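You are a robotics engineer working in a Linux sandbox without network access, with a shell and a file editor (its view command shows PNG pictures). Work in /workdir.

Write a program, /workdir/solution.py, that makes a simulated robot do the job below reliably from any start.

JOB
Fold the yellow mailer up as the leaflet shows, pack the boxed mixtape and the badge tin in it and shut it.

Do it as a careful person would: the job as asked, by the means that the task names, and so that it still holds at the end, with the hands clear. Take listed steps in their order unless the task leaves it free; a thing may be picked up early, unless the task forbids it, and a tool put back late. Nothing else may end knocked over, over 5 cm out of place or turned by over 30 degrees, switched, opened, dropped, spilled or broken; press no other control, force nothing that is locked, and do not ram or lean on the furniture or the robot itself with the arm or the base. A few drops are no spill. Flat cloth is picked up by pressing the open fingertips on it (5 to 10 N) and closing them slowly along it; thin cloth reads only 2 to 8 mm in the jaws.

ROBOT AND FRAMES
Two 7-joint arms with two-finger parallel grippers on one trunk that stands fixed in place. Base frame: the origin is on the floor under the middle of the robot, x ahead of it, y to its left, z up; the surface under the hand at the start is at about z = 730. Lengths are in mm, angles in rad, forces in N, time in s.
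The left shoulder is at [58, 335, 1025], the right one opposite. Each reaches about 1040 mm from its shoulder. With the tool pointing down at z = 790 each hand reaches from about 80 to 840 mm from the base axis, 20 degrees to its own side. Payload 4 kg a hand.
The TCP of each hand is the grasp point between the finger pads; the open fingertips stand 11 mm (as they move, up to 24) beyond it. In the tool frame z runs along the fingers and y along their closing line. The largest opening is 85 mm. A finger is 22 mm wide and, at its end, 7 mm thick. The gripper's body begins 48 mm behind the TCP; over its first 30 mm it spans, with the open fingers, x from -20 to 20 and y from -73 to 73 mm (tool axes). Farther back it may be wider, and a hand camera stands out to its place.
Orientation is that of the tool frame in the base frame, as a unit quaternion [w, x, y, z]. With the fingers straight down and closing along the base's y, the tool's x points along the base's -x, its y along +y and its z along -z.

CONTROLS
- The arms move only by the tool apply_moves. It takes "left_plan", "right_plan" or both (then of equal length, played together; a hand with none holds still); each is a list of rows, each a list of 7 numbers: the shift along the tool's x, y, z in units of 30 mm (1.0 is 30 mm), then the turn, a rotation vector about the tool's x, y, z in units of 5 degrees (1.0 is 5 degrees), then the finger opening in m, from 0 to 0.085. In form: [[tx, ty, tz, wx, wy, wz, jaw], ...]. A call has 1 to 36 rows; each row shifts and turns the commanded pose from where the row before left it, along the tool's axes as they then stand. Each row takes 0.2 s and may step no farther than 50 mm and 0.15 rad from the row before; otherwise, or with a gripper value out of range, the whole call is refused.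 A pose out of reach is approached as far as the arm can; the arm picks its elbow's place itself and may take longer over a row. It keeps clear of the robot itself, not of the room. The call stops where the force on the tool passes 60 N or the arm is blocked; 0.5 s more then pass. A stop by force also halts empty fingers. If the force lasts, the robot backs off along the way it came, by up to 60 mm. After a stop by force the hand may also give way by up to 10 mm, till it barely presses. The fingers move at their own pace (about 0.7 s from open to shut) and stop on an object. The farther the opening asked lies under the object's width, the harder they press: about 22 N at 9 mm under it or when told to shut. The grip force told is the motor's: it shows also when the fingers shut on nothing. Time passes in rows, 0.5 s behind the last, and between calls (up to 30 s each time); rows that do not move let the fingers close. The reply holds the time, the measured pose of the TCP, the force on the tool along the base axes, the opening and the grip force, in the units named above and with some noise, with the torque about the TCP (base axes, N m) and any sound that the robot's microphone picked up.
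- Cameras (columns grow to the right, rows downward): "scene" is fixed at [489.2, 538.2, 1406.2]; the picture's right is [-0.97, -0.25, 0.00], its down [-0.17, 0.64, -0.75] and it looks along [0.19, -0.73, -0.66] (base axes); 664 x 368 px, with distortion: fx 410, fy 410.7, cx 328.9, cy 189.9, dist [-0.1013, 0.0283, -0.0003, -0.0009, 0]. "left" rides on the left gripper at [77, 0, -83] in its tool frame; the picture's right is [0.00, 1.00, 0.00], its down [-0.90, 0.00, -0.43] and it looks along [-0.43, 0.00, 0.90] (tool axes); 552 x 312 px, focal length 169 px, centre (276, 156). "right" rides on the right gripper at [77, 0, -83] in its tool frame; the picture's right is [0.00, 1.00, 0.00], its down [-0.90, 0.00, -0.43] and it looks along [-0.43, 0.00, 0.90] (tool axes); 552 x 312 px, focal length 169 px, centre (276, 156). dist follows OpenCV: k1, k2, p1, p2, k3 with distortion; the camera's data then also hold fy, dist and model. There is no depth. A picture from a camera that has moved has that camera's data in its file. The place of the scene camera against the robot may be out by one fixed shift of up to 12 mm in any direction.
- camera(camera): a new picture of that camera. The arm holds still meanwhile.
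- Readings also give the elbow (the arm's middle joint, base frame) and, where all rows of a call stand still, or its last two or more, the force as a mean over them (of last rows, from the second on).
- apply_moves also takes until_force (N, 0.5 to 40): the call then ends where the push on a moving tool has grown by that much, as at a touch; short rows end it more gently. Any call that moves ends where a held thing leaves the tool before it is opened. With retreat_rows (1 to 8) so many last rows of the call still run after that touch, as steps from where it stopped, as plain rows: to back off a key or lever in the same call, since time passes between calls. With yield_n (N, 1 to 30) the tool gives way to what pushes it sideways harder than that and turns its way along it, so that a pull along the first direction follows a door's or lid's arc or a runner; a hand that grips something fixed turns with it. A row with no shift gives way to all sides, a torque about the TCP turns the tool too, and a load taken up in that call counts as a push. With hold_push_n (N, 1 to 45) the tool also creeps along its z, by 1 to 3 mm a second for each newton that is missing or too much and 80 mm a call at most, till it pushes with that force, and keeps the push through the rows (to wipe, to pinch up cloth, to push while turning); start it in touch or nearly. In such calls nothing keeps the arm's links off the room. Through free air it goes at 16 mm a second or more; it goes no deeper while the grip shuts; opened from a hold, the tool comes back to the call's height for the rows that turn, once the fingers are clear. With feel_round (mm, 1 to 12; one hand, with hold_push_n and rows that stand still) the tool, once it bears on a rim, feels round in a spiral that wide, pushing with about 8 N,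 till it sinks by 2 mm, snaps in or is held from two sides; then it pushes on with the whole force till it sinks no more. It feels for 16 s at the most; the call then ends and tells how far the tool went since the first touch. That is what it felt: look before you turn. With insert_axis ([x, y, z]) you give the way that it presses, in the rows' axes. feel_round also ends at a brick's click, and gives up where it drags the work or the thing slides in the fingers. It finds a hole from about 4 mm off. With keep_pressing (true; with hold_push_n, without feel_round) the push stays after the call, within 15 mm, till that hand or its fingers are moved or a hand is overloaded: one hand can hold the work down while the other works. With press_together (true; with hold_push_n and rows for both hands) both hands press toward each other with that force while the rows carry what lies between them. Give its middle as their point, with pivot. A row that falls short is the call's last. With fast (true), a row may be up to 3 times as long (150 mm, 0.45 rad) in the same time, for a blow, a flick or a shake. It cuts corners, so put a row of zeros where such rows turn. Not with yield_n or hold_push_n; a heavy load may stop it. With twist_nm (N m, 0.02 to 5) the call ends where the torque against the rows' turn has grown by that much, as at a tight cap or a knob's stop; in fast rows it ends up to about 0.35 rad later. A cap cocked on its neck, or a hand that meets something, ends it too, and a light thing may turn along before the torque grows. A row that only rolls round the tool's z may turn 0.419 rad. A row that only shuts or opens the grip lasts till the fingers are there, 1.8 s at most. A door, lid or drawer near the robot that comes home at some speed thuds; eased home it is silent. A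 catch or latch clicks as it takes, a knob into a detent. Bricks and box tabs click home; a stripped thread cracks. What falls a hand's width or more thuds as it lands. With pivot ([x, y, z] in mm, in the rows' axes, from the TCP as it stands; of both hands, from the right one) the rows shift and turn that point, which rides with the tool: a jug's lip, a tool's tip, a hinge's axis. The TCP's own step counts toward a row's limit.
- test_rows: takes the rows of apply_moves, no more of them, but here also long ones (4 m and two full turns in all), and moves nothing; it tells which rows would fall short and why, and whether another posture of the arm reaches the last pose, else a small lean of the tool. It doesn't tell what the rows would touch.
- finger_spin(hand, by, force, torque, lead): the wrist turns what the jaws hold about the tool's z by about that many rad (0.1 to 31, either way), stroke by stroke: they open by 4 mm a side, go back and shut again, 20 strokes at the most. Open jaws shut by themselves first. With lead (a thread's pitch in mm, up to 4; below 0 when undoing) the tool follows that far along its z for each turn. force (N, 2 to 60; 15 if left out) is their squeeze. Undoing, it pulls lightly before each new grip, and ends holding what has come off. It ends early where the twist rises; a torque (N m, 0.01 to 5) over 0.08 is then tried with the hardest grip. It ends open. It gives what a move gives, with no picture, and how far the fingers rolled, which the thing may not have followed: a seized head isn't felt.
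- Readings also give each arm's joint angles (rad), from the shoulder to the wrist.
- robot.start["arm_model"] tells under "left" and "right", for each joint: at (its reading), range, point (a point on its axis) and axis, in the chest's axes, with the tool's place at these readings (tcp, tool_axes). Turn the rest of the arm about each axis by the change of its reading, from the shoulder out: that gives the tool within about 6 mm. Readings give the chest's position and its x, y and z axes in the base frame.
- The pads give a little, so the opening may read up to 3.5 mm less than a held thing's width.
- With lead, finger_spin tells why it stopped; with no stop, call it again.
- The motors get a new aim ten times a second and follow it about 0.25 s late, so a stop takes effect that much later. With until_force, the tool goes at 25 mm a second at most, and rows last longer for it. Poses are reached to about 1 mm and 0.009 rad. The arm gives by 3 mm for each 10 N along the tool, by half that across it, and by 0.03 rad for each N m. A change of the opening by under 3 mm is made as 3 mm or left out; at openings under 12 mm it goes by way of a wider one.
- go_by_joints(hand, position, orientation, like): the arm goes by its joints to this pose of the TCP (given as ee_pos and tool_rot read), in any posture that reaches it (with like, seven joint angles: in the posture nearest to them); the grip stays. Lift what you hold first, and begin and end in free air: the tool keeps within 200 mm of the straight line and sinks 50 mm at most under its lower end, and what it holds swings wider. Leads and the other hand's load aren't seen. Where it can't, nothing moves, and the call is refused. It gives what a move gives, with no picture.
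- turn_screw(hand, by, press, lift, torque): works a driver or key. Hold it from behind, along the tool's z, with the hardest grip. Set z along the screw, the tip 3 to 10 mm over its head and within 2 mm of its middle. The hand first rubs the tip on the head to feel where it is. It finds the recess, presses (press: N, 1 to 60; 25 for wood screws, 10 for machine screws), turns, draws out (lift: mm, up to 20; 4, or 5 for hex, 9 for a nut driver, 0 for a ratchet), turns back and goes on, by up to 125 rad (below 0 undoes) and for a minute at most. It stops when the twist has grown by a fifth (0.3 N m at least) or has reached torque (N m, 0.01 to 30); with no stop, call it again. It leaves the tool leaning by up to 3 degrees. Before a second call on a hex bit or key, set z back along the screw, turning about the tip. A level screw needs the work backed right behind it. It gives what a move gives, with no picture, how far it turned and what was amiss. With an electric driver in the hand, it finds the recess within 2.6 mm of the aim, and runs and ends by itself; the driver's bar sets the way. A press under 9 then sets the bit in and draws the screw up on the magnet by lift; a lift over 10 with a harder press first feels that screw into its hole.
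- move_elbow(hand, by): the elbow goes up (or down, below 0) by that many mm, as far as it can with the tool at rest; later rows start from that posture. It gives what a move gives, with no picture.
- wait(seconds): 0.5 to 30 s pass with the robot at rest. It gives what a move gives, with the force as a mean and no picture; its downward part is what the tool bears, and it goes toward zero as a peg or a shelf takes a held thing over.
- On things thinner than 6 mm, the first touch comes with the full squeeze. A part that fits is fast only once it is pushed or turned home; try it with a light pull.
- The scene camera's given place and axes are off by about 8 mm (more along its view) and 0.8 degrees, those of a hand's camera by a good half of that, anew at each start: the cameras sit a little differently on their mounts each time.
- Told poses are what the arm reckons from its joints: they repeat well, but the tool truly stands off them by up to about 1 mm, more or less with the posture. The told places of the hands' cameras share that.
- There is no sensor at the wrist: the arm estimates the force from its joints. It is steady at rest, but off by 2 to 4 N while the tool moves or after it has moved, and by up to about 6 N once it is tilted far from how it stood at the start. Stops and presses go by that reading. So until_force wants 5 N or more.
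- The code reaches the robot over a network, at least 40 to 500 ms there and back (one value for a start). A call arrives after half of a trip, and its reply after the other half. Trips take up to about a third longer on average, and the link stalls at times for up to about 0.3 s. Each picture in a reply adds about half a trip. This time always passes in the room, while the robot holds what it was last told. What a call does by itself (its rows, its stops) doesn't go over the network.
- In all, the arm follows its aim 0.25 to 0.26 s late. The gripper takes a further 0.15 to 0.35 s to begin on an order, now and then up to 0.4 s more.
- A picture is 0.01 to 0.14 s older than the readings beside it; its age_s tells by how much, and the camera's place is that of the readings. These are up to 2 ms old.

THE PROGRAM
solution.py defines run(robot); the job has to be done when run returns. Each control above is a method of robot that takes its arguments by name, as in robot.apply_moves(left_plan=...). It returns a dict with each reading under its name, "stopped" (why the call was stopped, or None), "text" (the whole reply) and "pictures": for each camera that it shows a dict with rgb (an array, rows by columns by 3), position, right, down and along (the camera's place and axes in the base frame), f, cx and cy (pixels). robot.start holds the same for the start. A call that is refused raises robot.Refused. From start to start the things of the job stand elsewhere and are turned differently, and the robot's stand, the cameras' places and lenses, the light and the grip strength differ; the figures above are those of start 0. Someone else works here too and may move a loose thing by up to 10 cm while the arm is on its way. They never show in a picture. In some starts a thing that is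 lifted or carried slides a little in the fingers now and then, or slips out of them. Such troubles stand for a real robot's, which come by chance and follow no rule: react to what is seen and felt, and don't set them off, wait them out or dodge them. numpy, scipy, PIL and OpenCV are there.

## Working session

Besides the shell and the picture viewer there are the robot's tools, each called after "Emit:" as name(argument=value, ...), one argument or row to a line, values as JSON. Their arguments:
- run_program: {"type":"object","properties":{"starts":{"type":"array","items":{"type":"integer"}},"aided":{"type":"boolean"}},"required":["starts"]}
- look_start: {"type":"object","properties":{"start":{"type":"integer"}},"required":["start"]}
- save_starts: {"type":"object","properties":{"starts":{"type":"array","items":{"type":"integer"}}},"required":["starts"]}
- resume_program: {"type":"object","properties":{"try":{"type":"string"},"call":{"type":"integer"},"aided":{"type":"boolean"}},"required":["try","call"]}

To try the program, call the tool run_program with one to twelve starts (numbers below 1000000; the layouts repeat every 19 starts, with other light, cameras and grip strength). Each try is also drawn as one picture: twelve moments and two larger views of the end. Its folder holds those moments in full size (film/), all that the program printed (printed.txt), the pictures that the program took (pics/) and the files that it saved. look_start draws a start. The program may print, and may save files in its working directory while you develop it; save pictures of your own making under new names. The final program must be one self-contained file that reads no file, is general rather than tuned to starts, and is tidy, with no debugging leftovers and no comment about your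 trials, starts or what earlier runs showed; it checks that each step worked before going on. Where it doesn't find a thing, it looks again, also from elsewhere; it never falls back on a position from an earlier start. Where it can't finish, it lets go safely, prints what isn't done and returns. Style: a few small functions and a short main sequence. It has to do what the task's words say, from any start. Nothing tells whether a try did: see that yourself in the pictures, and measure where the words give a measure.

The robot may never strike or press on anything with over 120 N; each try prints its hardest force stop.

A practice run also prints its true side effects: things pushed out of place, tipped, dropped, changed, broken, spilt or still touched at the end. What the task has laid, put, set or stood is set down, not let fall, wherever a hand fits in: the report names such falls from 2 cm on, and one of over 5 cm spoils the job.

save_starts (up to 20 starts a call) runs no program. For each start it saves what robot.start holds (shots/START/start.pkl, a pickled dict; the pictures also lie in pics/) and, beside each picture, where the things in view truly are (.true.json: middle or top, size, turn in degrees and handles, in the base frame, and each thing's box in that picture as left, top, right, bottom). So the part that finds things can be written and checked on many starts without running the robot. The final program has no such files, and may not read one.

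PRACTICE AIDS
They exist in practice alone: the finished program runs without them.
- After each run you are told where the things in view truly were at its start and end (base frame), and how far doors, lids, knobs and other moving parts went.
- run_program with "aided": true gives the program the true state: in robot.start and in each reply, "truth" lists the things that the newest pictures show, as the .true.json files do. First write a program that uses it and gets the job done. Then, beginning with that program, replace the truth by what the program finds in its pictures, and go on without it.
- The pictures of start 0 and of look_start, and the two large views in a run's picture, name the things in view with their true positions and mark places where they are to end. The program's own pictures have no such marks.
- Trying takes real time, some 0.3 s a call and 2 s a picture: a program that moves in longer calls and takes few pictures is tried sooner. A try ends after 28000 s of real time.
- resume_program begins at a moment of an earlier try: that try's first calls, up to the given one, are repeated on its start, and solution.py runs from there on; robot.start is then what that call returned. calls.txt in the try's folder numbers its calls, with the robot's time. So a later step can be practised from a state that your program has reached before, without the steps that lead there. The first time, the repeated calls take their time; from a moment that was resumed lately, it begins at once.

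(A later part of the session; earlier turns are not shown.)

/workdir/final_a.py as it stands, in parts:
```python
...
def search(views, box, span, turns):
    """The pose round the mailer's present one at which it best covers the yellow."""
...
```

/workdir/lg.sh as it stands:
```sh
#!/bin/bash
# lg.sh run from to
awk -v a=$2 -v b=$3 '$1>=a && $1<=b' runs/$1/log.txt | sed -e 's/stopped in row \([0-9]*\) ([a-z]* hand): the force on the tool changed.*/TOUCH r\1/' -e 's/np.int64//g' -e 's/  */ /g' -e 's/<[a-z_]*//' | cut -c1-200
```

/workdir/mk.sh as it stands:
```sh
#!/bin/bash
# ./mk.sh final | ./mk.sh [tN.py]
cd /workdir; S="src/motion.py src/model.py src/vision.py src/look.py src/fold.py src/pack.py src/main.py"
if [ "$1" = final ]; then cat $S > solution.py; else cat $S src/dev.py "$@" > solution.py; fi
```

View /workdir/mont.png

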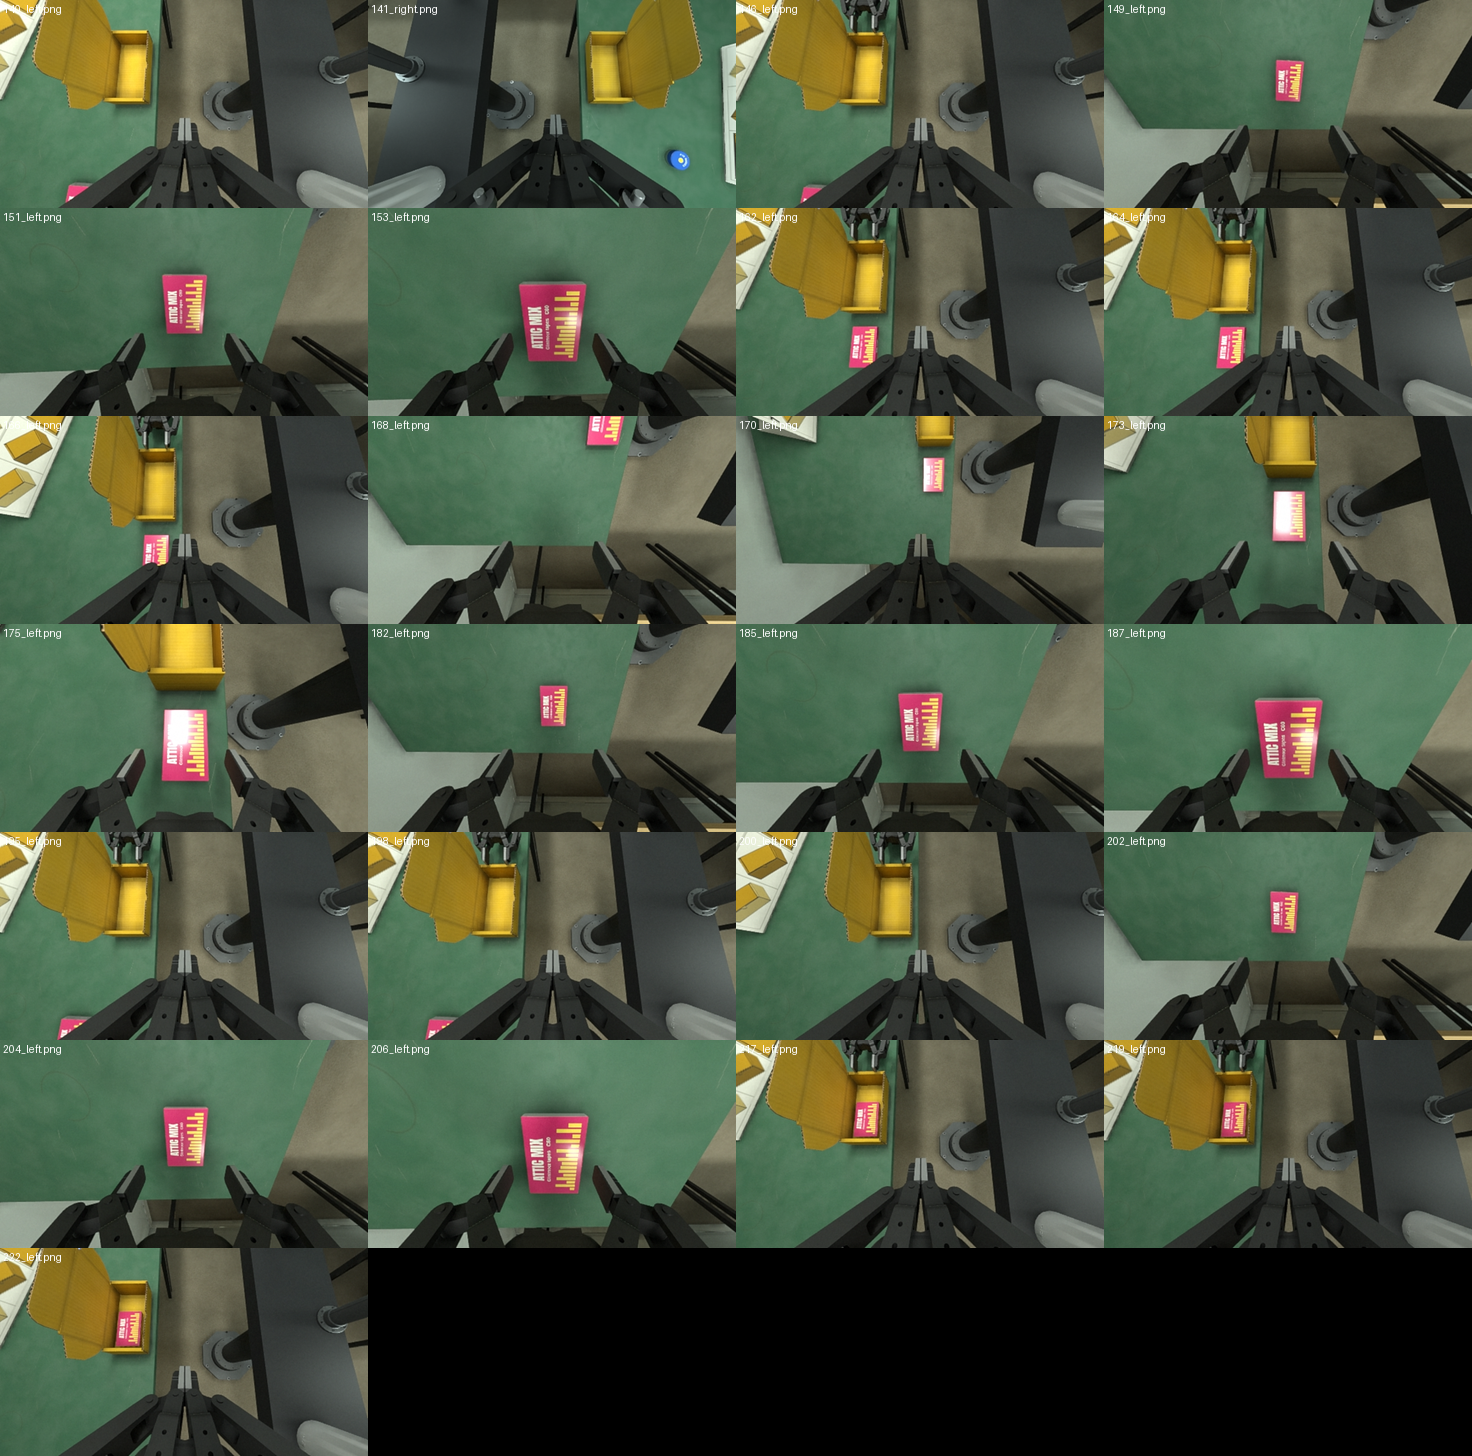

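```bash
cd /workdir && ./mk.sh
```

```text
(no output)
```

Emit:
run_program(
  starts=[220,222],
  aided=true,
)

```text
start 220: the program ran to its end; ended at 206 s after 94 calls; force stops 1, the hardest at 63 N; side effects: none; picture: runs/058_start220/film.png
truly, at the start (base frame, mm): yellow mailer middle [602.0, -96.0, 731.0], turned -81.0 degrees; boxed mixtape middle [692.0, 231.0, 764.0], turned -63.0 degrees; yellow mailer inside top [606.0, -95.0, 733.0], turned -81.0 degrees; badge tin middle [694.0, -392.0, 740.0], turned -82.0 degrees; yellow mailer right front ear middle [546.0, -229.0, 731.0], turned to -0.0 degrees (shut 90.0, open 0.0); yellow mailer right inner wall middle [630.0, -277.0, 731.0], turned to 0.0 degrees (shut 90.0, open 0.0); yellow mailer right wall top middle [626.0, -250.0, 731.0], turned to 0.0 degrees (shut 90.0, open 0.0); yellow mailer left inner wall middle [573.0, 85.0, 731.0], turned to 0.0 degrees (shut 90.0, open 0.0); yellow mailer right outer wall middle [622.0, -222.0, 731.0], turned to 0.0 degrees (shut 90.0, open 0.0); yellow mailer left wall top middle [577.0, 58.0, 731.0], turned to 0.0 degrees (shut 90.0, open 0.0); yellow mailer left outer wall middle [582.0, 31.0, 731.0], turned to 0.0 degrees (shut 90.0, open 0.0); yellow mailer left front ear middle [508.0, 13.0, 731.0], turned to -0.0 degrees (shut 90.0, open 0.0); yellow mailer left back ear middle [657.0, 37.0, 731.0], turned to 0.0 degrees (shut 90.0, open 0.0); yellow mailer right back ear middle [696.0, -205.0, 731.0], turned to 0.0 degrees (shut 90.0, open 0.0); yellow mailer front wall middle [526.0, -108.0, 731.0], turned to 0.0 degrees (shut 90.0, open 0.0); yellow mailer left lid wing middle [736.0, 36.0, 731.0], turned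 to 0.0 degrees (shut 90.0, open 0.0)
truly, at the end (base frame, mm): yellow mailer middle [523.0, -7.0, 731.0], turned -96.0 degrees; boxed mixtape middle [667.0, 385.0, 738.0], turned -88.0 degrees; yellow mailer inside top [527.0, -8.0, 733.0], turned -96.0 degrees; yellow mailer right lid wing middle [562.0, -121.0, 833.0], turned to 2.0 degrees (shut 90.0, open 0.0); yellow mailer left lid wing middle [584.0, 97.0, 833.0], turned to -0.6 degrees (shut 90.0, open 0.0); yellow mailer right wall top middle [513.0, -107.0, 780.0], turned to 92.1 degrees (shut 90.0, open 0.0); yellow mailer left inner wall middle [541.0, 175.0, 732.0], turned to -0.0 degrees (shut 90.0, open 0.0); yellow mailer tuck flap middle [571.0, -12.0, 903.0], turned to -1.1 degrees (shut 90.0, open 0.0); yellow mailer right outer wall middle [513.0, -110.0, 756.0], turned to 89.4 degrees (shut 90.0, open 0.0); yellow mailer left wall top middle [538.0, 148.0, 732.0], turned to 0.0 degrees (shut 90.0, open 0.0); yellow mailer right inner wall middle [514.0, -103.0, 756.0], turned to 87.1 degrees (shut 90.0, open 0.0); yellow mailer left front ear middle [502.0, 104.0, 755.0], turned to 68.3 degrees (shut 90.0, open 0.0); yellow mailer left back ear middle [564.0, 95.0, 754.0], turned to 75.9 degrees (shut 90.0, open 0.0); yellow mailer left outer wall middle [536.0, 120.0, 732.0], turned to 0.1 degrees (shut 90.0, open 0.0); yellow mailer lid middle [573.0, -12.0, 831.0], turned to 1.3 degrees (shut 90.0, open 0.0); yellow mailer back wall middle [575.0, -12.0, 756.0], turned to 90.6 degrees (shut 90.0, open 0.0)
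truly, parts that move: yellow mailer right front ear turns from 90 (shut) to 0 (open) degrees: -0 at the start, -68.4 to 165.7 on the way, 89.4 at the end; yellow mailer right inner wall turns from 90 (shut) to 0 (open) degrees: 0 at the start, 0 to 110.5 on the way, 87.1 at the end; yellow mailer right wall top turns from 90 (shut) to 0 (open) degrees: 0 at the start, -0.1 to 93.8 on the way, 92.1 at the end; yellow mailer left inner wall turns from 90 (shut) to 0 (open) degrees: 0 at the start, 0 to 0 on the way, -0 at the end; yellow mailer right outer wall turns from 90 (shut) to 0 (open) degrees: 0 at the start, 0 to 90.5 on the way, 89.4 at the end; yellow mailer left wall top turns from 90 (shut) to 0 (open) degrees: 0 at the start, 0 to 0 on the way, 0 at the end; yellow mailer left outer wall turns from 90 (shut) to 0 (open) degrees: 0 at the start, 0 to 0.2 on the way, 0.1 at the end; yellow mailer left front ear turns from 90 (shut) to 0 (open) degrees: -0 at the start, -68.4 to 162.6 on the way, 68.3 at the end
Stopped: stopped in row 7 (left hand): the force on the tool passed its limit at 63 N (the readings are from after the stop); the commanded pose is now the measured one. Not done: fold the mailer, pack the mixtape, pack the badge tin, shut the mailer.

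start 222: the program ran to its end; ended at 440 s after 213 calls; force stops 0; side effects: none; picture: runs/058_start222/film.png
truly, at the start (base frame, mm): yellow mailer middle [624.0, -3.0, 731.0], turned -103.0 degrees; boxed mixtape middle [741.0, 224.0, 764.0], turned -82.0 degrees; yellow mailer inside top [628.0, -4.0, 733.0], turned -103.0 degrees; badge tin middle [744.0, -261.0, 740.0], turned -84.0 degrees; yellow mailer left front ear middle [577.0, 133.0, 731.0], turned to -0.0 degrees (shut 90.0, open 0.0); yellow mailer left inner wall middle [665.0, 175.0, 731.0], turned to 0.0 degrees (shut 90.0, open 0.0); yellow mailer left wall top middle [659.0, 149.0, 731.0], turned to 0.0 degrees (shut 90.0, open 0.0); yellow mailer left outer wall middle [652.0, 122.0, 731.0], turned to 0.0 degrees (shut 90.0, open 0.0); yellow mailer right inner wall middle [583.0, -182.0, 731.0], turned to 0.0 degrees (shut 90.0, open 0.0); yellow mailer right wall top middle [589.0, -155.0, 731.0], turned to 0.0 degrees (shut 90.0, open 0.0); yellow mailer right front ear middle [523.0, -106.0, 731.0], turned to -0.0 degrees (shut 90.0, open 0.0); yellow mailer front wall middle [549.0, 14.0, 731.0], turned to 0.0 degrees (shut 90.0, open 0.0); yellow mailer right outer wall middle [595.0, -128.0, 731.0], turned to 0.0 degrees (shut 90.0, open 0.0); yellow mailer left back ear middle [725.0, 100.0, 731.0], turned to 0.0 degrees (shut 90.0, open 0.0); yellow mailer right back ear middle [670.0, -139.0, 731.0], turned to 0.0 degrees (shut 90.0, open 0.0); yellow mailer right lid wing middle [749.0, -144.0, 731.0], turned to 0.0 degrees (shut 90.0, open 0.0)
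truly, at the end (base frame, mm): yellow mailer inside top [563.0, 1.0, 733.0], turned -90.0 degrees; yellow mailer right wall top middle [558.0, -100.0, 780.0], turned to 92.1 degrees (shut 90.0, open 0.0); yellow mailer left wall top middle [559.0, 101.0, 780.0], turned to 91.8 degrees (shut 90.0, open 0.0); yellow mailer right outer wall middle [558.0, -103.0, 756.0], turned to 89.4 degrees (shut 90.0, open 0.0); yellow mailer left outer wall middle [559.0, 104.0, 756.0], turned to 89.4 degrees (shut 90.0, open 0.0); yellow mailer left lid wing middle [559.0, 93.0, 761.0], turned to 88.6 degrees (shut 90.0, open 0.0); yellow mailer right lid wing middle [558.0, -92.0, 761.0], turned to 89.4 degrees (shut 90.0, open 0.0); yellow mailer right inner wall middle [558.0, -96.0, 756.0], turned to 87.1 degrees (shut 90.0, open 0.0); yellow mailer lid middle [559.0, 1.0, 779.0], turned to 90.4 degrees (shut 90.0, open 0.0); yellow mailer tuck flap middle [509.0, 1.0, 756.0], turned to 89.1 degrees (shut 90.0, open 0.0); yellow mailer front wall middle [506.0, 1.0, 756.0], turned to 89.1 degrees (shut 90.0, open 0.0); yellow mailer back wall middle [611.0, 0.0, 756.0], turned to 91.3 degrees (shut 90.0, open 0.0)
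truly, parts that move: yellow mailer left front ear turns from 90 (shut) to 0 (open) degrees: -0 at the start, -63.2 to 167 on the way, 89.4 at the end; yellow mailer left inner wall turns from 90 (shut) to 0 (open) degrees: 0 at the start, 0 to 110 on the way, 87.4 at the end; yellow mailer left wall top turns from 90 (shut) to 0 (open) degrees: 0 at the start, 0 to 93.8 on the way, 91.8 at the end; yellow mailer left outer wall turns from 90 (shut) to 0 (open) degrees: 0 at the start, 0 to 90.6 on the way, 89.4 at the end; yellow mailer right inner wall turns from 90 (shut) to 0 (open) degrees: 0 at the start, 0 to 109.4 on the way, 87.1 at the end; yellow mailer right wall top turns from 90 (shut) to 0 (open) degrees: 0 at the start, -0.1 to 93.6 on the way, 92.1 at the end; yellow mailer right front ear turns from 90 (shut) to 0 (open) degrees: -0 at the start, -63.2 to 165.4 on the way, 89.4 at the end; yellow mailer front wall turns from 90 (shut) to 0 (open) degrees: 0 at the start, -0.9 to 156.1 on the way, 89.1 at the end
```

```bash
cd /workdir && ./lg.sh 058_start220 26 95; echo; ./lg.sh 058_start222 112 150
```

```text
26 BOX slide_blank [603.8 -95.6 8.7] moved [ 2.9 0.7 -0.3] m0.988 err [ 2.1 0.4 -0.5] 
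27 44s slide_blank l z-0 w0.0 F[1 2 0] r z1 w0.0 F[2 0 0] 
28 47s slide_blank l z-0 w0.0 F[ 1 -2 2] r z1 w0.0 F[ 2 1 -2] 
29 48s slide_blank l z31 w0.0 F[-1 1 -2] r z32 w0.0 F[ 0 2 -2] 
30 50s inspect l z205 w0.0 F[ 0 -1 -2] r z204 w0.0 F[1 4 4] 
32 BOX inspect [512.8 0.1 -0.3] moved [-1. 0.1 -0.1] m0.996 err [ 0.2 -0.9 -0.1] 
33 54s fold_back_wall l z12 w0.0 F[-2 0 -1] r z17 w0.0 F[ 0 5 -3] 
34 56s fold_back_wall l z12 w0.0 F[-2 0 -1] r z-8 w0.0 F[-1 6 -1] 
35 56s fold_back_wall l z11 w0.0 F[ 1 -1 -3] r z-8 w0.0 F[-1 6 -1] 
36 58s fold_back_wall l z12 w0.0 F[ 1 -1 -3] r z27 w0.0 F[ 0 8 -4] 
37 60s fold_back_wall l z12 w0.0 F[ 1 -1 -3] r z18 w0.0 F[0 9 0] TOUCH r4
38 61s fold_back_wall l z11 w0.0 F[ 1 -1 -5] r z13 w0.0 F[-8 3 26] 
39 65s fold_back_wall l z52 w0.0 F[16 -5 21] r z13 w0.0 F[-6 3 26] 
40 69s fold_back_wall l z49 w0.0 F[12 -4 18] r z13 w0.0 F[-7 3 27] 
41 73s fold_back_wall l z200 w0.0 F[1 0 0] r z13 w0.0 F[-5 5 27] 
42 75s inspect l z206 w0.0 F[ 1 0 -1] r z13 w0.0 F[-5 4 27] 
43 BOX inspect [511.3 -1.4 -3.8] moved [-1.5 -1.5 -3.5] m0.983 err [ 2.5 -0.4 -0.5] {'back': 86, 'LBe': -22, 'Lwing': 9}
44 79s fold_front_wall l z130 w0.0 F[-1 -2 -1] r z13 w0.0 F[-5 5 27] 
45 80s fold_front_wall l z130 w0.0 F[-1 -2 -1] r z19 w0.0 F[ 0 6 -3] 
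46 82s fold_front_wall l z15 w0.0 F[-2 0 0] r z-29 w0.0 F[-1 7 -2] 
47 84s fold_front_wall l z6 w0.0 F[-1 -1 1] r z-29 w0.0 F[ 0 7 -3] TOUCH r5
48 85s fold_front_wall l z6 w0.0 F[-8 5 33] r z-29 w0.0 F[ 0 7 -3] 
49 89s fold_front_wall l z6 w0.0 F[-3 2 31] r z21 w0.0 F[-13 -2 20] 
50 94s fold_front_wall l z6 w0.0 F[-3 2 32] r z14 w0.0 F[-3 1 7] 
51 96s fold_front_wall l z6 w0.0 F[-3 1 32] r z91 w0.0 F[ 1 4 -3] 
52 100s inspect l z6 w0.0 F[-3 1 32] r z206 w0.0 F[2 5 3] 
53 BOX inspect [514. -4.8 -0.5] moved [ 2.6 -3.4 3.2] m0.967 err [-0.2 -0.4 -0. ] {'back': 81, 'front': 90, 'LFe': -35, 'RBe': -24}
54 106s fold_ears l z6 w0.0 F[-3 0 31] r z11 w0.0 F[2 3 4] 
55 108s fold_ears l z6 w0.0 F[-3 0 31] r z21 w0.0 F[1 3 3] 
56 112s fold_ears l z6 w0.0 F[-3 0 31] r z11 w0.0 F[1 4 2] 
57 114s fold_ears l z6 w0.0 F[-3 0 31] r z21 w0.0 F[2 5 2] 
58 118s inspect l z6 w0.0 F[-3 0 32] r z206 w0.0 F[2 4 3] 
59 BOX inspect [514.2 -4.9 -0.4] moved [ 0.2 -0.1 0.1] m0.943 err [-0.1 -0.6 -0.1] {'front': 84, 'RBe': 86, 'RFe': 88}
60 127s straighten_walls l z6 w0.0 F[-3 0 31] r z81 w0.0 F[2 6 5] 
61 132s straighten_walls l z6 w0.0 F[-2 0 31] r z201 w0.0 F[2 7 3] 
62 133s inspect l z6 w0.0 F[-2 0 31] r z205 w0.0 F[1 3 3] 
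63 BOX inspect [513.5 -4.4 -1.2] moved [-0.7 0.5 -0.7] m0.993 err [ 0.2 -0.4 -0.2] {'back': 87, 'front': 90, 'Lwing': -7}
64 135s raise_side l z6 w0.0 F[-2 0 32] r z-18 w0.0 F[1 6 3] 
65 139s raise_side l z6 w0.0 F[-2 0 31] r z82 w0.0 F[2 5 3] 
66 145s roll_wall l z6 w0.0 F[-2 0 31] r z16 w9.7 F[-1 -1 6] 
67 146s latch_wall l z6 w0.0 F[-2 0 31] r z16 w21.9 F[ 1 1 -1] 
68 148s latch_wall l z6 w0.0 F[-2 0 31] r z30 w21.9 F[ 2 2 -2] 
69 152s latch_wall l z6 w0.0 F[-2 0 32] r z18 w9.7 F[-1 -3 17] [('heard', 'click, click')]
70 154s latch_wall l z6 w0.0 F[-3 0 33] r z65 w23.5 F[ 1 1 -1] 
71 156s latch_wall l z6 w0.0 F[-2 0 32] r z52 w0.0 F[-6 -2 30] 
72 157s latch_wall l z6 w0.0 F[-3 0 33] r z62 w0.0 F[ 1 1 -1] 
73 158s fold_side_wall l z6 w0.0 F[-2 0 33] r z80 w0.0 F[ 1 3 -1] 
74 161s inspect l z6 w0.0 F[-3 0 33] r z206 w0.0 F[2 4 2] 
75 BOX inspect [514.1 -4.6 -1.1] moved [ 0.6 -0.2 0.1] m0.995 err [ 0.5 -0.3 -0.4] {'RBe': 89, 'Rinner': 87}
76 163s leave_floor l z80 w0.0 F[-2 -1 -1] r z205 w0.0 F[1 4 2] 
77 168s hold_floor l z79 w0.0 F[-2 -1 0] r z14 w0.0 F[2 3 0] 
78 170s hold_floor l z79 w0.0 F[-2 -1 0] r z5 w0.0 F[0 3 2] TOUCH r4
79 171s hold_floor l z80 w0.0 F[-2 -1 0] r z5 w0.0 F[-7 -4 31] 
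80 174s inspect l z206 w0.0 F[ 0 -1 -1] r z5 w0.0 F[-7 -4 31] 
81 BOX inspect [516.5 -4.2 -1.1] moved [ 2.4 0.4 -0. ] m0.995 err [ 2.9 -0.6 -0.3] {'Router': 89, 'Rwall top': 92}
82 180s fold_ears l z11 w0.0 F[1 0 0] r z4 w0.0 F[-5 -3 31] 
83 183s fold_ears l z20 w0.0 F[-2 -3 -2] r z4 w0.0 F[-5 -3 30] 
84 187s fold_ears l z10 w0.0 F[ 0 10 -2] r z5 w0.0 F[ 2 -4 29] 
85 188s fold_ears l z20 w0.0 F[-1 -1 -2] r z5 w0.0 F[ 2 -4 30] 
86 191s inspect l z205 w0.0 F[ 0 0 -1] r z5 w0.0 F[ 2 -4 30] 
87 BOX inspect [525.8 -6.3 -5.9] moved [ 9.3 -2.1 -4.8] m0.952 err [ 2.8 -1.3 -0.3] {'back': 91, 'LBe': 76, 'LFe': 68}
88 194s raise_side l z8 w0.0 F[-1 2 6] r z5 w0.0 F[-1 2 4] stopped in row 7 (left hand): the force on the tool passed its limit at 63 N (the readings are from after the stop); the commanded pose is no
89 196s stand_clear l z8 w10.0 F[ 0 -1 4] r z5 w0.0 F[-2 2 4] 
90 197s stand_clear l z214 w10.0 F[ 0 -3 -3] r z5 w0.0 F[-2 2 4] 
91 199s stand_clear l z260 w84.8 F[ 0 0 -1] r z5 w0.0 F[-1 2 4] 
92 201s stand_clear l z260 w85.3 F[ 0 0 -1] r z7 w9.7 F[0 3 4] 
93 202s stand_clear l z260 w85.3 F[0 0 0] r z206 w10.0 F[1 2 0] 
94 206s stand_clear l z260 w85.3 F[ 0 0 -1] r z258 w85.3 F[1 3 1] 

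112 BOX inspect [557. -0.2 -0.3] moved [-0.6 -0.2 -0.2] m0.979 err [-1.6 -0.9 -0. ] 
113 256s hold_wall l z204 w0.0 F[0 1 1] r z73 w50.4 F[-3 0 0] 
114 257s hold_wall l z204 w0.0 F[0 0 1] r z63 w50.4 F[-3 0 0] TOUCH r5
115 259s hold_wall l z205 w0.0 F[0 0 1] r z62 w50.8 F[-6 -2 36] 
116 260s inspect l z206 w0.0 F[-1 0 1] r z62 w50.8 F[-6 -2 36] 
117 BOX inspect [557.4 0.3 -0.4] moved [ 0.4 0.4 -0.2] m0.985 err [-1.3 -0.3 -0.1] 
118 264s find l z220 w85.3 F[0 1 1] r z62 w50.8 F[-5 -2 36] 
119 THING find mixtape (array([669.8, 382.8, -2.9]), False, '0.99') ('true', [670.0, 384.0, 738.0], -2.0, 180)
120 266s approach l z104 w85.3 F[-1 0 1] r z62 w50.8 F[-5 -1 36] 
121 THING approach mixtape (array([670.9, 382.6, -2.2]), False, '1.00') ('true', [670.0, 384.0, 738.0], -2.0, 180)
122 268s approach l z38 w85.3 F[-1 -1 0] r z62 w50.8 F[-5 -1 36] 
123 THING approach mixtape (array([671.5, 382.1, -2.4]), False, '0.98') ('true', [670.0, 384.0, 738.0], -2.0, 180)
124 271s close_on l z12 w85.3 F[0 0 0] r z62 w50.8 F[-5 -1 36] 
125 273s close_on l z7 w69.1 F[0 0 2] r z62 w50.8 F[-5 -1 36] 
126 274s close_on l z22 w69.1 F[0 0 0] r z62 w50.8 F[-5 -1 36] 
127 279s put_in l z55 w69.1 F[-1 0 -1] r z62 w50.8 F[-5 0 36] 
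128 281s put_in l z21 w69.1 F[-3 1 0] r z62 w50.4 F[-5 0 36] TOUCH r8
129 282s put_in l z21 w69.1 F[-3 0 1] r z62 w50.4 F[-5 0 36] 
130 284s put_in l z21 w73.4 F[ 1 0 -1] r z62 w50.4 F[-4 0 36] 
131 286s put_in l z114 w75.2 F[0 0 0] r z62 w50.4 F[-3 0 36] 
132 288s inspect l z206 w0.0 F[0 0 0] r z62 w50.4 F[-5 -1 36] 
133 BOX inspect [557. 0.8 -0.3] moved [-0.3 0.6 0.1] m0.999 err [-1.7 -0.2 -0.4] 
134 290s packed l z206 w0.0 F[1 0 0] r z62 w50.4 F[-4 0 36] 
135 THING packed mixtape (array([563.7, 28.8, 4.9]), False, '0.99') ('true', [563.0, 28.0, 741.0], 0.0, 180)
136 292s leave_wall l z207 w0.0 F[0 0 0] r z101 w50.4 F[-3 0 -2] 
137 295s inspect l z207 w0.0 F[0 0 0] r z205 w0.0 F[0 0 0] 
139 BOX inspect [557. 0.6 -0.2] moved [-0.1 -0.2 0.2] m0.999 err [-1.9 -0.6 -0.2] 
140 299s hold_wall l z74 w49.7 F[-1 -2 0] r z205 w0.0 F[-2 0 1] 
141 301s hold_wall l z63 w49.7 F[-1 -2 2] r z205 w0.0 F[-1 0 1] TOUCH r5
142 303s hold_wall l z63 w50.0 F[-4 1 35] r z205 w0.0 F[-1 0 1] 
143 304s inspect l z63 w50.0 F[-4 1 35] r z206 w0.0 F[-1 0 0] 
144 BOX inspect [557.1 0.8 -0.5] moved [ 0.1 0.2 -0.3] m0.997 err [-1.7 -0.4 -0.4] 
145 306s find l z63 w50.0 F[-3 0 35] r z220 w85.3 F[-1 0 1] 
146 THING find badge tin (array([ 743.1, -260.6, 0. ]), False, '0.98') ('true', [744.0, -261.0, 740.0], 6.0, 0)
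147 308s approach l z63 w50.0 F[-4 1 35] r z110 w85.3 F[ 0 -1 1] 
148 THING approach badge tin (array([ 743.5, -259.8, 0. ]), False, '0.99') ('true', [744.0, -261.0, 740.0], 6.0, 0)
149 310s approach l z63 w50.0 F[-3 1 35] r z45 w85.3 F[-1 -1 0] 
150 THING approach badge tin (array([ 743.8, -259.1, 0. ]), False, '0.99') ('true', [744.0, -261.0, 740.0], 6.0, 0)
```

```bash
cd /workdir && cat > yw.py <<'E'
import glob,re,sys
for f in sorted(sum([glob.glob(f'runs/{a}*/log.txt') for a in sys.argv[1:]],[])):
    out=[]
    st=open(f.replace('log.txt','states.txt')).read().split('\n')[-2]
    e=eval(st.split(' ',1)[1])['edge']
    for l in open(f):
        m=re.search(r'BOX (\S+) \[\s*(\S+)\s+(\S+)\s+(\S+)\s*\]',l)
        if m:
            if 'slide_tray' in l: break
            out.append('%.0f/%.1f'%(float(m[2])-e[0],float(m[4])-e[2]))
    print(f[5:-8],'%.0f %.1f'%(e[0],e[2]),' '.join(out[1:]))
E
python yw.py 051 053 055 058
```

```text
051_start10 487 0.2 25/0.5 23/-2.1 27/0.6 27/0.5 27/0.3 28/0.5 28/0.5 28/0.6 30/0.5 30/0.2
051_start11 486 -0.3 
051_start18 488 0.0 25/0.1 22/-3.3 27/-0.6 27/-0.6 27/-0.7 27/-0.5 28/-0.2 29/-0.4 30/-0.6 29/-1.1
051_start2 486 0.1 24/0.3 21/-2.1 28/0.8 28/0.8 28/0.4 28/0.7 26/0.2 27/0.3 27/0.1 15/7.0
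051_start3 486 0.3 25/0.5 21/-2.3 27/0.6 28/0.9 27/0.6 28/0.4 26/0.6 26/0.6 28/0.8 28/0.5
051_start5 487 0.0 24/-0.2 21/-3.3 27/-0.0 27/-0.0 27/-0.4 27/-0.3 27/-0.3 27/-0.3 29/-0.3 28/-0.4
051_start6 487 0.2 26/0.1 23/-2.8 27/0.8 27/0.8 27/0.3 27/0.4 26/0.4 27/0.4 28/0.1 28/0.2
051_start8 488 0.3 25/-0.0 22/-1.9 28/0.5 28/0.7 28/0.4 29/0.5 28/1.1 29/1.0 31/0.9 30/0.5
053_start0 487 0.3 27/-0.2 24/-1.9 30/0.5 30/0.7 30/0.4 31/0.4 30/1.1 31/1.0 33/0.8 32/0.7
053_start1 489 0.3 26/0.0 22/-3.2 28/-0.9 28/-0.9 28/-0.9 28/-0.7 28/-0.1 29/-0.2 31/-0.6 30/-0.6
053_start11 486 -0.4 25/-0.3 20/-4.1 25/-2.0 25/-1.9 25/-2.1 26/-2.1 25/-1.9 26/-1.8 28/-2.6 27/-2.9
053_start13 489 0.1 24/0.1 21/-3.4 23/-1.1 22/-1.8 22/-2.2 22/-2.1 24/-1.7 25/-1.7 26/-2.1 25/-2.0
053_start2 485 0.1 24/-0.1 20/-2.9 27/-0.0 27/-0.0 26/-0.3 27/-0.1 25/-0.1 26/-0.2 27/-0.2 27/-0.1
053_start4 489 0.0 27/0.4 23/-2.2 28/0.2 27/-0.1 27/-0.5 28/-0.4 27/0.1 28/0.2 29/0.2 28/-0.5
053_start7 486 0.1 25/0.0 19/-3.4 24/-1.0 24/-0.9 23/-1.4 23/-1.3 24/-1.1 25/-1.2 27/-1.1 26/-1.4
053_start9 487 0.2 25/-0.2 22/-3.5 26/-1.4 27/-1.4 26/-2.0 27/-1.7 27/-1.7 28/-1.6 29/-1.8 28/-2.2
055_start102 488 -0.2 26/0.6 26/-2.5 29/0.3 30/0.5 29/0.1 29/0.2 30/0.5 31/0.5 32/0.5 32/0.1
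055_start105 488 -0.0 25/0.2 24/-2.7 29/-0.2 29/-0.2 29/-0.3 30/-0.1 30/-0.2 31/0.2 32/0.2 31/-0.2
055_start107 487 0.1 27/0.2 24/-2.8 29/-0.0 29/-0.2 29/-0.3 29/-0.3 29/-0.3 30/-0.3 31/-0.5 31/-0.5
055_start108 488 -0.1 26/-0.2 22/-3.4 28/-0.9 28/-1.0 29/-1.1 29/-0.9 28/-0.7 29/-0.7 30/-1.0 30/-1.3
055_start109 487 -0.2 25/0.2 23/-2.5 28/-0.0 28/-0.0 29/0.1 29/0.3 29/0.5 30/0.5 32/0.4 31/-0.2
055_start110 487 -0.1 26/-0.1 24/-2.8 29/0.1 29/0.1 30/-0.1 30/0.2 29/0.3 30/0.3 31/0.1 30/0.1
055_start111 487 -0.1 25/0.2 21/-2.8 26/-0.4 26/-0.5 26/-0.9 26/-0.5 25/-0.7 26/-0.6 28/-1.0 27/-1.1
055_start112 487 0.2 25/-0.1 21/-3.3 26/-0.3 26/-0.6 26/-0.7 26/-0.8 27/-0.4 27/-0.2 29/-0.5 28/-0.6
058_start220 487 -0.2 26/-0.1 24/-3.6 27/-0.3 27/-0.2 27/-1.0 27/-0.9 30/-0.9 39/-5.7
058_start222 488 -0.1 24/-0.0 21/-3.3 26/-0.9 26/-0.8 25/-1.4 25/-1.4 25/-1.0 26/-1.0 27/-1.2 26/-1.6
```

```bash
cd /workdir && cat > ea.py <<'E'
import glob,re,sys
for f in sorted(sum([glob.glob(f'runs/{a}*/log.txt') for a in sys.argv[1:]],[])):
    L=open(f).read().split('\n'); out=[]
    for i,l in enumerate(L):
        if 'BOX' in l and i+6<len(L) and 'fold_ears' in L[i+1]:
            h='l' if 'hold_floor' in L[i-2] else 'r'
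            e=re.search(r'err \[(.*?)\]',l); 
            F=[' '.join(re.search(h+r' z\S+ w\S+ F\[(.*?)\]',L[i+k])[1].split()) for k in (1,3)]
            a=re.findall(r"'(%s[FB]e)': (\d+)"%h.upper(),L[i+6])
            out.append('%s err %s F %s %s'%(h,e and ' '.join(e[1].split()),F,' '.join(x[1] for x in a)))
    print(f[5:-8],' | '.join(out))
E
python ea.py 051 053 055 058; cat lib.py | head -60; ls runs/058_start220 | head -50 | tr '\n' ' '
```

```text
051_start10 r err -1.7 -0.3 0.5 F ['1 0 -1', '0 -1 -2'] 89 88 | l err -1.5 1.2 0.4 F ['0 1 2', '-1 0 1'] 86 89
051_start11 
051_start18 r err 0.5 -1.3 -0.1 F ['3 -1 1', '0 0 1'] 87 88 | l err 0.6 0.9 0.3 F ['0 -1 -2', '-3 0 -1'] 87 90
051_start2 r err -1. 0.4 0. F ['1 0 0', '2 1 0'] 86 89 | l err -2.5 0.7 0. F ['0 0 2', '-1 0 1'] 85 92
051_start3 r err -1.4 0.7 0. F ['1 2 0', '-1 1 1'] 85 89 | l err -1.7 0.5 0.3 F ['0 0 0', '-2 0 -1'] 89 90
051_start5 r err -0.8 0.5 -0. F ['4 0 -2', '1 0 -1'] 87 90 | l err -0.2 0.7 -0. F ['3 0 1', '0 0 1'] 88 90
051_start6 r err 0.3 0.8 0.1 F ['2 2 -2', '1 0 -3'] 87 88 | l err -0.2 0.2 -0. F ['3 0 1', '0 -2 -1'] 88 90
051_start8 r err 0.4 1.6 0.2 F ['0 0 0', '-1 -2 -1'] 89 90 | l err -0.4 2.3 0.5 F ['3 0 -1', '-2 0 0'] 87 91
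053_start0 r err -0.6 0.6 0.1 F ['0 0 -2', '-2 0 -2'] 86 89 | l err -1.8 1.5 0.5 F ['2 1 2', '-1 0 -1'] 85 90
053_start1 r err 0.4 0.1 -0.3 F ['3 0 -1', '0 0 -1'] 88 89 | l err 0.1 1.3 0.2 F ['3 0 0', '0 0 0'] 87 90
053_start11 r err -1.1 -1. -0.4 F ['3 1 0', '-2 -1 0'] 87 90 | l err -0.8 0.2 -0.1 F ['2 0 -1', '-1 -2 -2'] 88 91
053_start13 r err -2.2 -2.5 -0.5 F ['0 -2 0', '-3 -2 0'] 86 88 | l err 0.2 -0. 0.1 F ['2 2 -1', '-2 -1 -1'] 87 89
053_start2 r err -0.8 0.8 0.1 F ['2 0 0', '1 -1 -1'] 86 89 | l err -2. 0.4 0.2 F ['1 0 1', '-3 -1 1'] 86 90
053_start4 r err 0.6 0.3 -0.1 F ['2 -1 1', '-1 -1 0'] 87 86 | l err 1. 0.7 0.3 F ['1 0 2', '-1 2 0'] 86 89
053_start7 r err -0.8 0.8 0.1 F ['0 2 0', '-2 2 1'] 86 90 | l err -0.8 1.8 0.1 F ['3 2 0', '0 2 1'] 88 90
053_start9 r err -0.5 0.5 -0.3 F ['2 2 1', '0 3 1'] 87 91 | l err -0.3 -0.1 -0.2 F ['2 2 0', '-1 2 -2'] 87 90
055_start102 r err -0.3 -0.8 -0.3 F ['4 0 0', '0 0 -2'] 86 89 | l err 0.2 -0.2 0.1 F ['4 -2 2', '2 -4 0'] 87 90
055_start105 r err -0.1 0. -0.2 F ['0 0 0', '-3 -1 0'] 87 89 | l err -0. 1.6 -0.2 F ['0 0 -1', '-2 -3 -2'] 88 89
055_start107 r err -0.3 1.4 0.1 F ['-2 0 1', '-2 0 1'] 87 89 | l err -0.2 1.8 -0. F ['4 2 0', '-1 0 2'] 87 89
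055_start108 r err 1. -0.4 -0.4 F ['2 0 0', '0 -2 2'] 87 88 | l err 0.5 0.3 -0. F ['2 0 0', '-2 -1 -2'] 87 88
055_start109 r err 0.4 0.8 0.1 F ['0 -3 -1', '-3 -1 -1'] 88 88 | l err 0.2 1.1 0.3 F ['2 0 2', '-2 0 1'] 87 91
055_start110 r err 0.4 0.6 -0.2 F ['-1 0 -1', '0 0 -2'] 87 88 | l err 0.1 1.2 -0. F ['1 1 1', '-1 1 0'] 87 88
055_start111 r err -0.1 -0.3 0.1 F ['2 -2 1', '0 -2 -1'] 86 88 | l err -0.6 0.1 0.1 F ['2 -1 0', '0 -1 2'] 86 92
055_start112 r err -0.1 0.7 0.1 F ['2 -2 0', '-2 -1 0'] 87 89 | l err 0.2 1.9 0.4 F ['2 2 0', '0 2 2'] 87 91
058_start220 r err -0.2 -0.4 -0. F ['2 3 4', '1 4 2'] 86 88 | l err 2.9 -0.6 -0.3 F ['1 0 0', '0 10 -2'] 76 68
058_start222 r err -0.3 -0.6 -0.4 F ['0 -1 0', '-2 -2 1'] 85 89 | l err -0.5 -0.7 -0. F ['1 0 0', '-2 0 0'] 87 90
import numpy as np, cv2, pickle
from scipy.spatial.transform import Rotation as Rot
np.set_printoptions(precision=1, suppress=True, linewidth=160)
def unit(v):
    v=np.asarray(v,float); return v/np.linalg.norm(v)
def rot(axis,deg): return Rot.from_rotvec(unit(axis)*np.radians(deg)).as_matrix()
def quat2R(q): return Rot.from_quat([q[1],q[2],q[3],q[0]]).as_matrix()
def frame(z,y):
    z=unit(z); y=np.asarray(y,float); y=unit(y-z*(y@z)); return np.column_stack([np.cross(y,z),y,z])
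DOWN=frame([0,0,-1],[0,1,0])
KNOWN={'stopped','text','time','chest position','chest axes','truth','pictures','arm_model'}|{h+'_'+k for h in('left','right') for k in ('ee_pos','tool_rot','force','ft_torque','grip_width','grip_force','joint angles','elbow')}
class Bot:
    def __init__(s,robot):
        s.r=robot; s.last=robot.start; s.cmd={}; s.jaw={}
        for h in ('left','right'):
            s.cmd[h]=s.pose(h); s.jaw[h]=min(85,s.last[h+'_grip_width'])
    def pose(s,h): return np.array(s.last[h+'_ee_pos'],float),quat2R(s.last[h+'_tool_rot'])
    def force(s,h): return np.array(s.last[h+'_force'],float)
    def take(s,rep):
        s.last={**s.last,**rep}; return rep
    def go(s,left=None,right=None,step=40,turn=0.13,sync=False,**kw):
        """each: list of (p,R,jaw) way points; equal lengths"""
        plans={h:w for h,w in (('left',left),('right',right)) if w is not None}
        for h in plans:
            if isinstance(plans[h],tuple): plans[h]=[plans[h]]
            if sync: s.cmd[h]=s.pose(h)
        n=max(len(w) for w in plans.values())
        rows={h:[] for h in plans}; cur={h:s.cmd[h] for h in plans}; cmds={h:[] for h in plans}
        for i in range(n):
            tg={}
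            for h,w in plans.items():
                p,R,j=w[min(i,len(w)-1)]
                p=cur[h][0] if p is None else np.array(p,float); R=cur[h][1] if R is None else R
                if j is not None: s.jaw[h]=j
                tg[h]=(p,R,s.jaw[h])
            k=1
            for h,(p,R,j) in tg.items():
                k=max(k,int(np.ceil(np.linalg.norm(p-cur[h][0])/step-1e-6)),int(np.ceil(Rot.from_matrix(cur[h][1].T@R).magnitude()/turn-1e-6)))
            for h,(p,R,j) in tg.items():
                p0,R0=cur[h]; w=Rot.from_matrix(R0.T@R).as_rotvec()
                for q in range(k):
                    Rq=R0@Rot.from_rotvec(w*q/k).as_matrix()
                    rows[h].append([*map(float,Rq.T@(p-p0)/k/30),*map(float,np.degrees(w/k)/5),float(j)/1000])
                cur[h]=(p,R)
        N=len(next(iter(rows.values())))
        for a in range(0,N,36):
            rep=s.take(s.r.apply_moves(**{h+'_plan':rows[h][a:a+36] for h in rows},**kw))
            odd=[(k,v) for k,v in rep.items() if k not in KNOWN and 'joints allow' not in k and 'mean force' not in k and 'so far' not in k and 'still pressing' not in k and not k.startswith('stopped')]
            if odd: print('  note',odd)
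            if rep['stopped'] or any('reach' in k for k,v in odd):
                print('  STOP',str(rep['stopped'])[:75])
                for h in s.cmd: s.cmd[h]=s.pose(h)
                return rep
        for h in plans: s.cmd[h]=cur[h]
        return rep
    def pic(s,c): return s.take(s.r.camera(camera=c))['pictures'][c]
    def show(s,tag=''):
        f=lambda v:'['+' '.join('%.1f'%x for x in v)+']'
        print(tag,*[f"| {h[0]} e{f(s.pose(h)[0]-s.cmd[h][0])} F{f(s.force(h))}" for h in ('left','right')])
def truth(rep): 
calls.txt film film.png log.txt pics printed.txt snap_004_l_survey-run.pkl snap_005_r_survey-run.pkl snap_007_l_survey-run.pkl snap_008_r_survey-run.pkl snap_011_l_approach-lay_down.pkl snap_013_l_approach-lay_down.pkl snap_023_l_find-set_aside.pkl snap_025_l_slide_blank-fold_back_wall.pkl snap_026_r_slide_blank-fold_back_wall.pkl snap_031_l_inspect-slide_blank.pkl snap_032_r_inspect-slide_blank.pkl snap_043_l_inspect-fold_back_wall.pkl snap_053_r_inspect-fold_front_wall.pkl snap_059_r_inspect-fold_ears.pkl snap_063_r_inspect-straighten_walls.pkl snap_075_r_inspect-fold_side_wall.pkl snap_081_l_inspect-fold_tray.pkl snap_087_l_inspect-fold_ears.pkl solution.py states.txt 
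```

```bash
cd /workdir && cat vx.py | head -40; cat ag.py | head -30; cat > es.py <<'E'
import glob,re,sys,numpy as np,collections
np.set_printoptions(precision=1,suppress=True,linewidth=200)
D=collections.defaultdict(list)
for f in sorted(sum([glob.glob(f'runs/{a}*/log.txt') for a in sys.argv[1:]],[])):
    L=open(f).read().split('\n'); n=collections.Counter()
    for l in L:
        m=re.search(r'BOX (\S+) .*err \[(.*?)\]',l)
        if m: n[m[1]]+=1; D[m[1],n[m[1]]].append([float(x) for x in m[2].split()])
for k,v in D.items():
    v=np.array(v)
    if len(v)>3: print('%-34s %d n%d'%(*k,len(v)),'mean',v.mean(0),'sd',v.std(0),'min',v.min(0),'max',v.max(0))
E
python es.py 053 055 058
```

```text
import glob,pickle,sys,time,os
_cwd=os.getcwd(); os.chdir('/tmp'); sys.path.insert(0,'/workdir')
import solution as S
from solution import *
os.chdir(_cwd)
from vt import over,tile,tp
def ld(d,n): return pickle.load(open(glob.glob(f'runs/{d}/snap_{n:03d}_*')[0],'rb'))
def vw(p): return View(p,p['mount'].copy())
NAMES={'front wall':'front','back wall':'back','lid':'lid','tuck flap':'tuck'}
for s,h in HAND.items(): NAMES.update({f'{h} outer wall':('outer',s),f'{h} wall top':('top',s),f'{h} inner wall':('inner',s),f'{h} front ear':('front ear',s),f'{h} back ear':('back ear',s),f'{h} lid wing':('wing',s)})
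def tfolds(d,n):
    F={}
    for f in sorted(glob.glob(f'runs/{d}/snap_*')):
        if int(os.path.basename(f)[5:8])<=n:
            for x in pickle.load(open(f,'rb'))['truth'] or []:
                if 'now' in x: F[NAMES[x['name'][14:]]]=x['now']
    return F
from vx import *
d=sys.argv[1]; ims=[]
for n in map(int,sys.argv[2:]):
    p=ld(d,n); v=vw(p)
    st=eval([l.split(' ',1)[1] for l in open(f'runs/{d}/states.txt') if int(l.split(' ',1)[0])>n][1 if 0 else 0])
    F=dict(st['box'][1]); F.update({k:(a if k!=('x') else a) for k,a in tfolds(d,n).items() if k[0] in('wing',) or k in('tuck','lid')})
    m=fit_mailer([v],st['box'][0],F); faces=m.faces()
    print(n,v.agreement('yellow',faces),'%.3f'%match([v],'yellow',faces),m.pose)
    model, seen = v.draw(faces)[0], v.tints['yellow'][1]
    near = cv2.connectedComponents((model | seen).astype(np.uint8))[1]
    stray = np.isin(near, np.unique(near[model > 0])) & (cv2.dilate(model, np.ones((3, 3))) == 0)
    missing, bare = ~seen & (cv2.erode(model, np.ones((3, 3))) > 0), v.tints['green'][1]
    im=np.array(p['rgb'])[:,:,::-1].copy(); im[stray]=(0,0,255); im[missing&bare]=(255,0,255)
    ys,xs=np.nonzero(model); ims.append(im[max(ys.min()-40,0):ys.max()+25,max(xs.min()-40,0):xs.max()+40])
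tile(ims,len(ims),400)
slide_blank<fold_back_wall         1 n18 mean [ 0.1  0.5 -0.1] sd [0.7 0.9 0.2] min [-0.7 -1.2 -0.5] max [2.1 3.1 0.4]
inspect<slide_blank                1 n18 mean [-0.7  0.3 -0. ] sd [0.6 0.9 0.2] min [-1.8 -1.4 -0.2] max [0.5 2.1 0.4]
inspect<fold_back_wall             1 n18 mean [0.  0.6 0.1] sd [1.1 0.8 0.2] min [-2.3 -0.9 -0.5] max [2.5 2.1 0.4]
inspect<fold_front_wall            1 n18 mean [-0.3  0.  -0.1] sd [0.7 0.9 0.2] min [-2.2 -2.5 -0.5] max [1.  1.4 0.1]
inspect<fold_ears                  1 n18 mean [-0.2 -0.3 -0.1] sd [0.8 0.9 0.2] min [-2.  -2.5 -0.5] max [1.1 0.8 0.3]
inspect<straighten_walls           1 n18 mean [-0.2  0.  -0.3] sd [0.8 0.9 0.3] min [-1.6 -2.7 -0.8] max [1.3 1.3 0.2]
inspect<fold_side_wall             1 n18 mean [-0.3  0.  -0.2] sd [0.8 0.8 0.3] min [-2.4 -2.2 -0.7] max [0.9 0.9 0.3]
inspect<fold_tray                  1 n18 mean [-0.1  0.7  0.1] sd [1.  0.8 0.2] min [-2.  -0.7 -0.3] max [2.9 1.9 0.5]
inspect<fold_ears                  2 n18 mean [-0.1  0.6  0. ] sd [1.1 0.9 0.2] min [-2.1 -1.3 -0.3] max [2.8 2.  0.6]
inspect<fold_side_wall             2 n17 mean [-0.4  0.5  0.1] sd [0.8 0.8 0.2] min [-2.4 -0.8 -0.3] max [0.8 1.9 0.5]
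inspect<fold_tray                  2 n17 mean [-0.1  0.4 -0.1] sd [0.6 0.6 0.3] min [-1.6 -0.6 -0.6] max [0.8 1.4 0.5]
inspect<slide_tray                 1 n17 mean [-1.2  0.4  0. ] sd [0.7 0.7 0.2] min [-3.1 -0.9 -0.3] max [-0.   1.3  0.4]
inspect<pack                       1 n17 mean [-1.1  0.7 -0. ] sd [0.7 0.8 0.2] min [-3.2 -0.4 -0.7] max [-0.1  2.1  0.3]
inspect<packed                     1 n17 mean [-1.2  0.9  0. ] sd [0.8 0.7 0.2] min [-3.5 -0.3 -0.4] max [0.2 2.2 0.4]
inspect<pack                       2 n17 mean [-1.3  0.5  0.1] sd [0.7 0.7 0.3] min [-2.9 -0.7 -0.5] max [-0.   1.4  0.5]
inspect<pack                       3 n17 mean [-1.5 -0.1 -0. ] sd [0.7 0.8 0.3] min [-3.2 -2.4 -0.6] max [-0.1  1.   0.4]
inspect<packed                     2 n17 mean [-1.6 -0.1 -0. ] sd [0.7 0.9 0.3] min [-3.4 -2.  -0.5] max [-0.3  1.4  0.4]
inspect<pack                       4 n17 mean [-1.3  0.4  0.1] sd [0.6 0.7 0.3] min [-2.8 -0.9 -0.4] max [-0.3  1.4  0.6]
inspect<fold_left_wing             1 n8 mean [-1.5  0.2  0.2] sd [0.7 0.8 0.3] min [-2.7 -0.8 -0.3] max [-0.2  1.3  0.5]
inspect<fold_right_wing_and_tuck   1 n8 mean [-1.6  0.2  0.2] sd [0.8 0.8 0.3] min [-2.8 -1.  -0.1] max [-0.5  1.2  0.8]
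inspect<shut_lid                   1 n17 mean [-1.2  0.3 -0. ] sd [0.8 0.8 0.2] min [-3.4 -1.5 -0.3] max [0.4 1.5 0.3]
inspect<shut_lid                   2 n17 mean [-1.9  0.2  0. ] sd [0.7 0.8 0.2] min [-3.6 -1.  -0.5] max [-0.9  1.4  0.5]
inspect<fold_tuck                  1 n9 mean [-1.   0.4 -0. ] sd [0.4 0.7 0.2] min [-1.6 -0.9 -0.5] max [-0.1  1.8  0.2]
inspect<fold_wing                  1 n9 mean [-1.1  0.3  0. ] sd [0.4 0.5 0.2] min [-1.5 -0.6 -0.3] max [-0.2  1.   0.3]
inspect<fold_wing                  2 n9 mean [-1.1  0.3 -0.1] sd [0.4 0.7 0.2] min [-1.6 -1.1 -0.5] max [-0.2  1.4  0.2]
```

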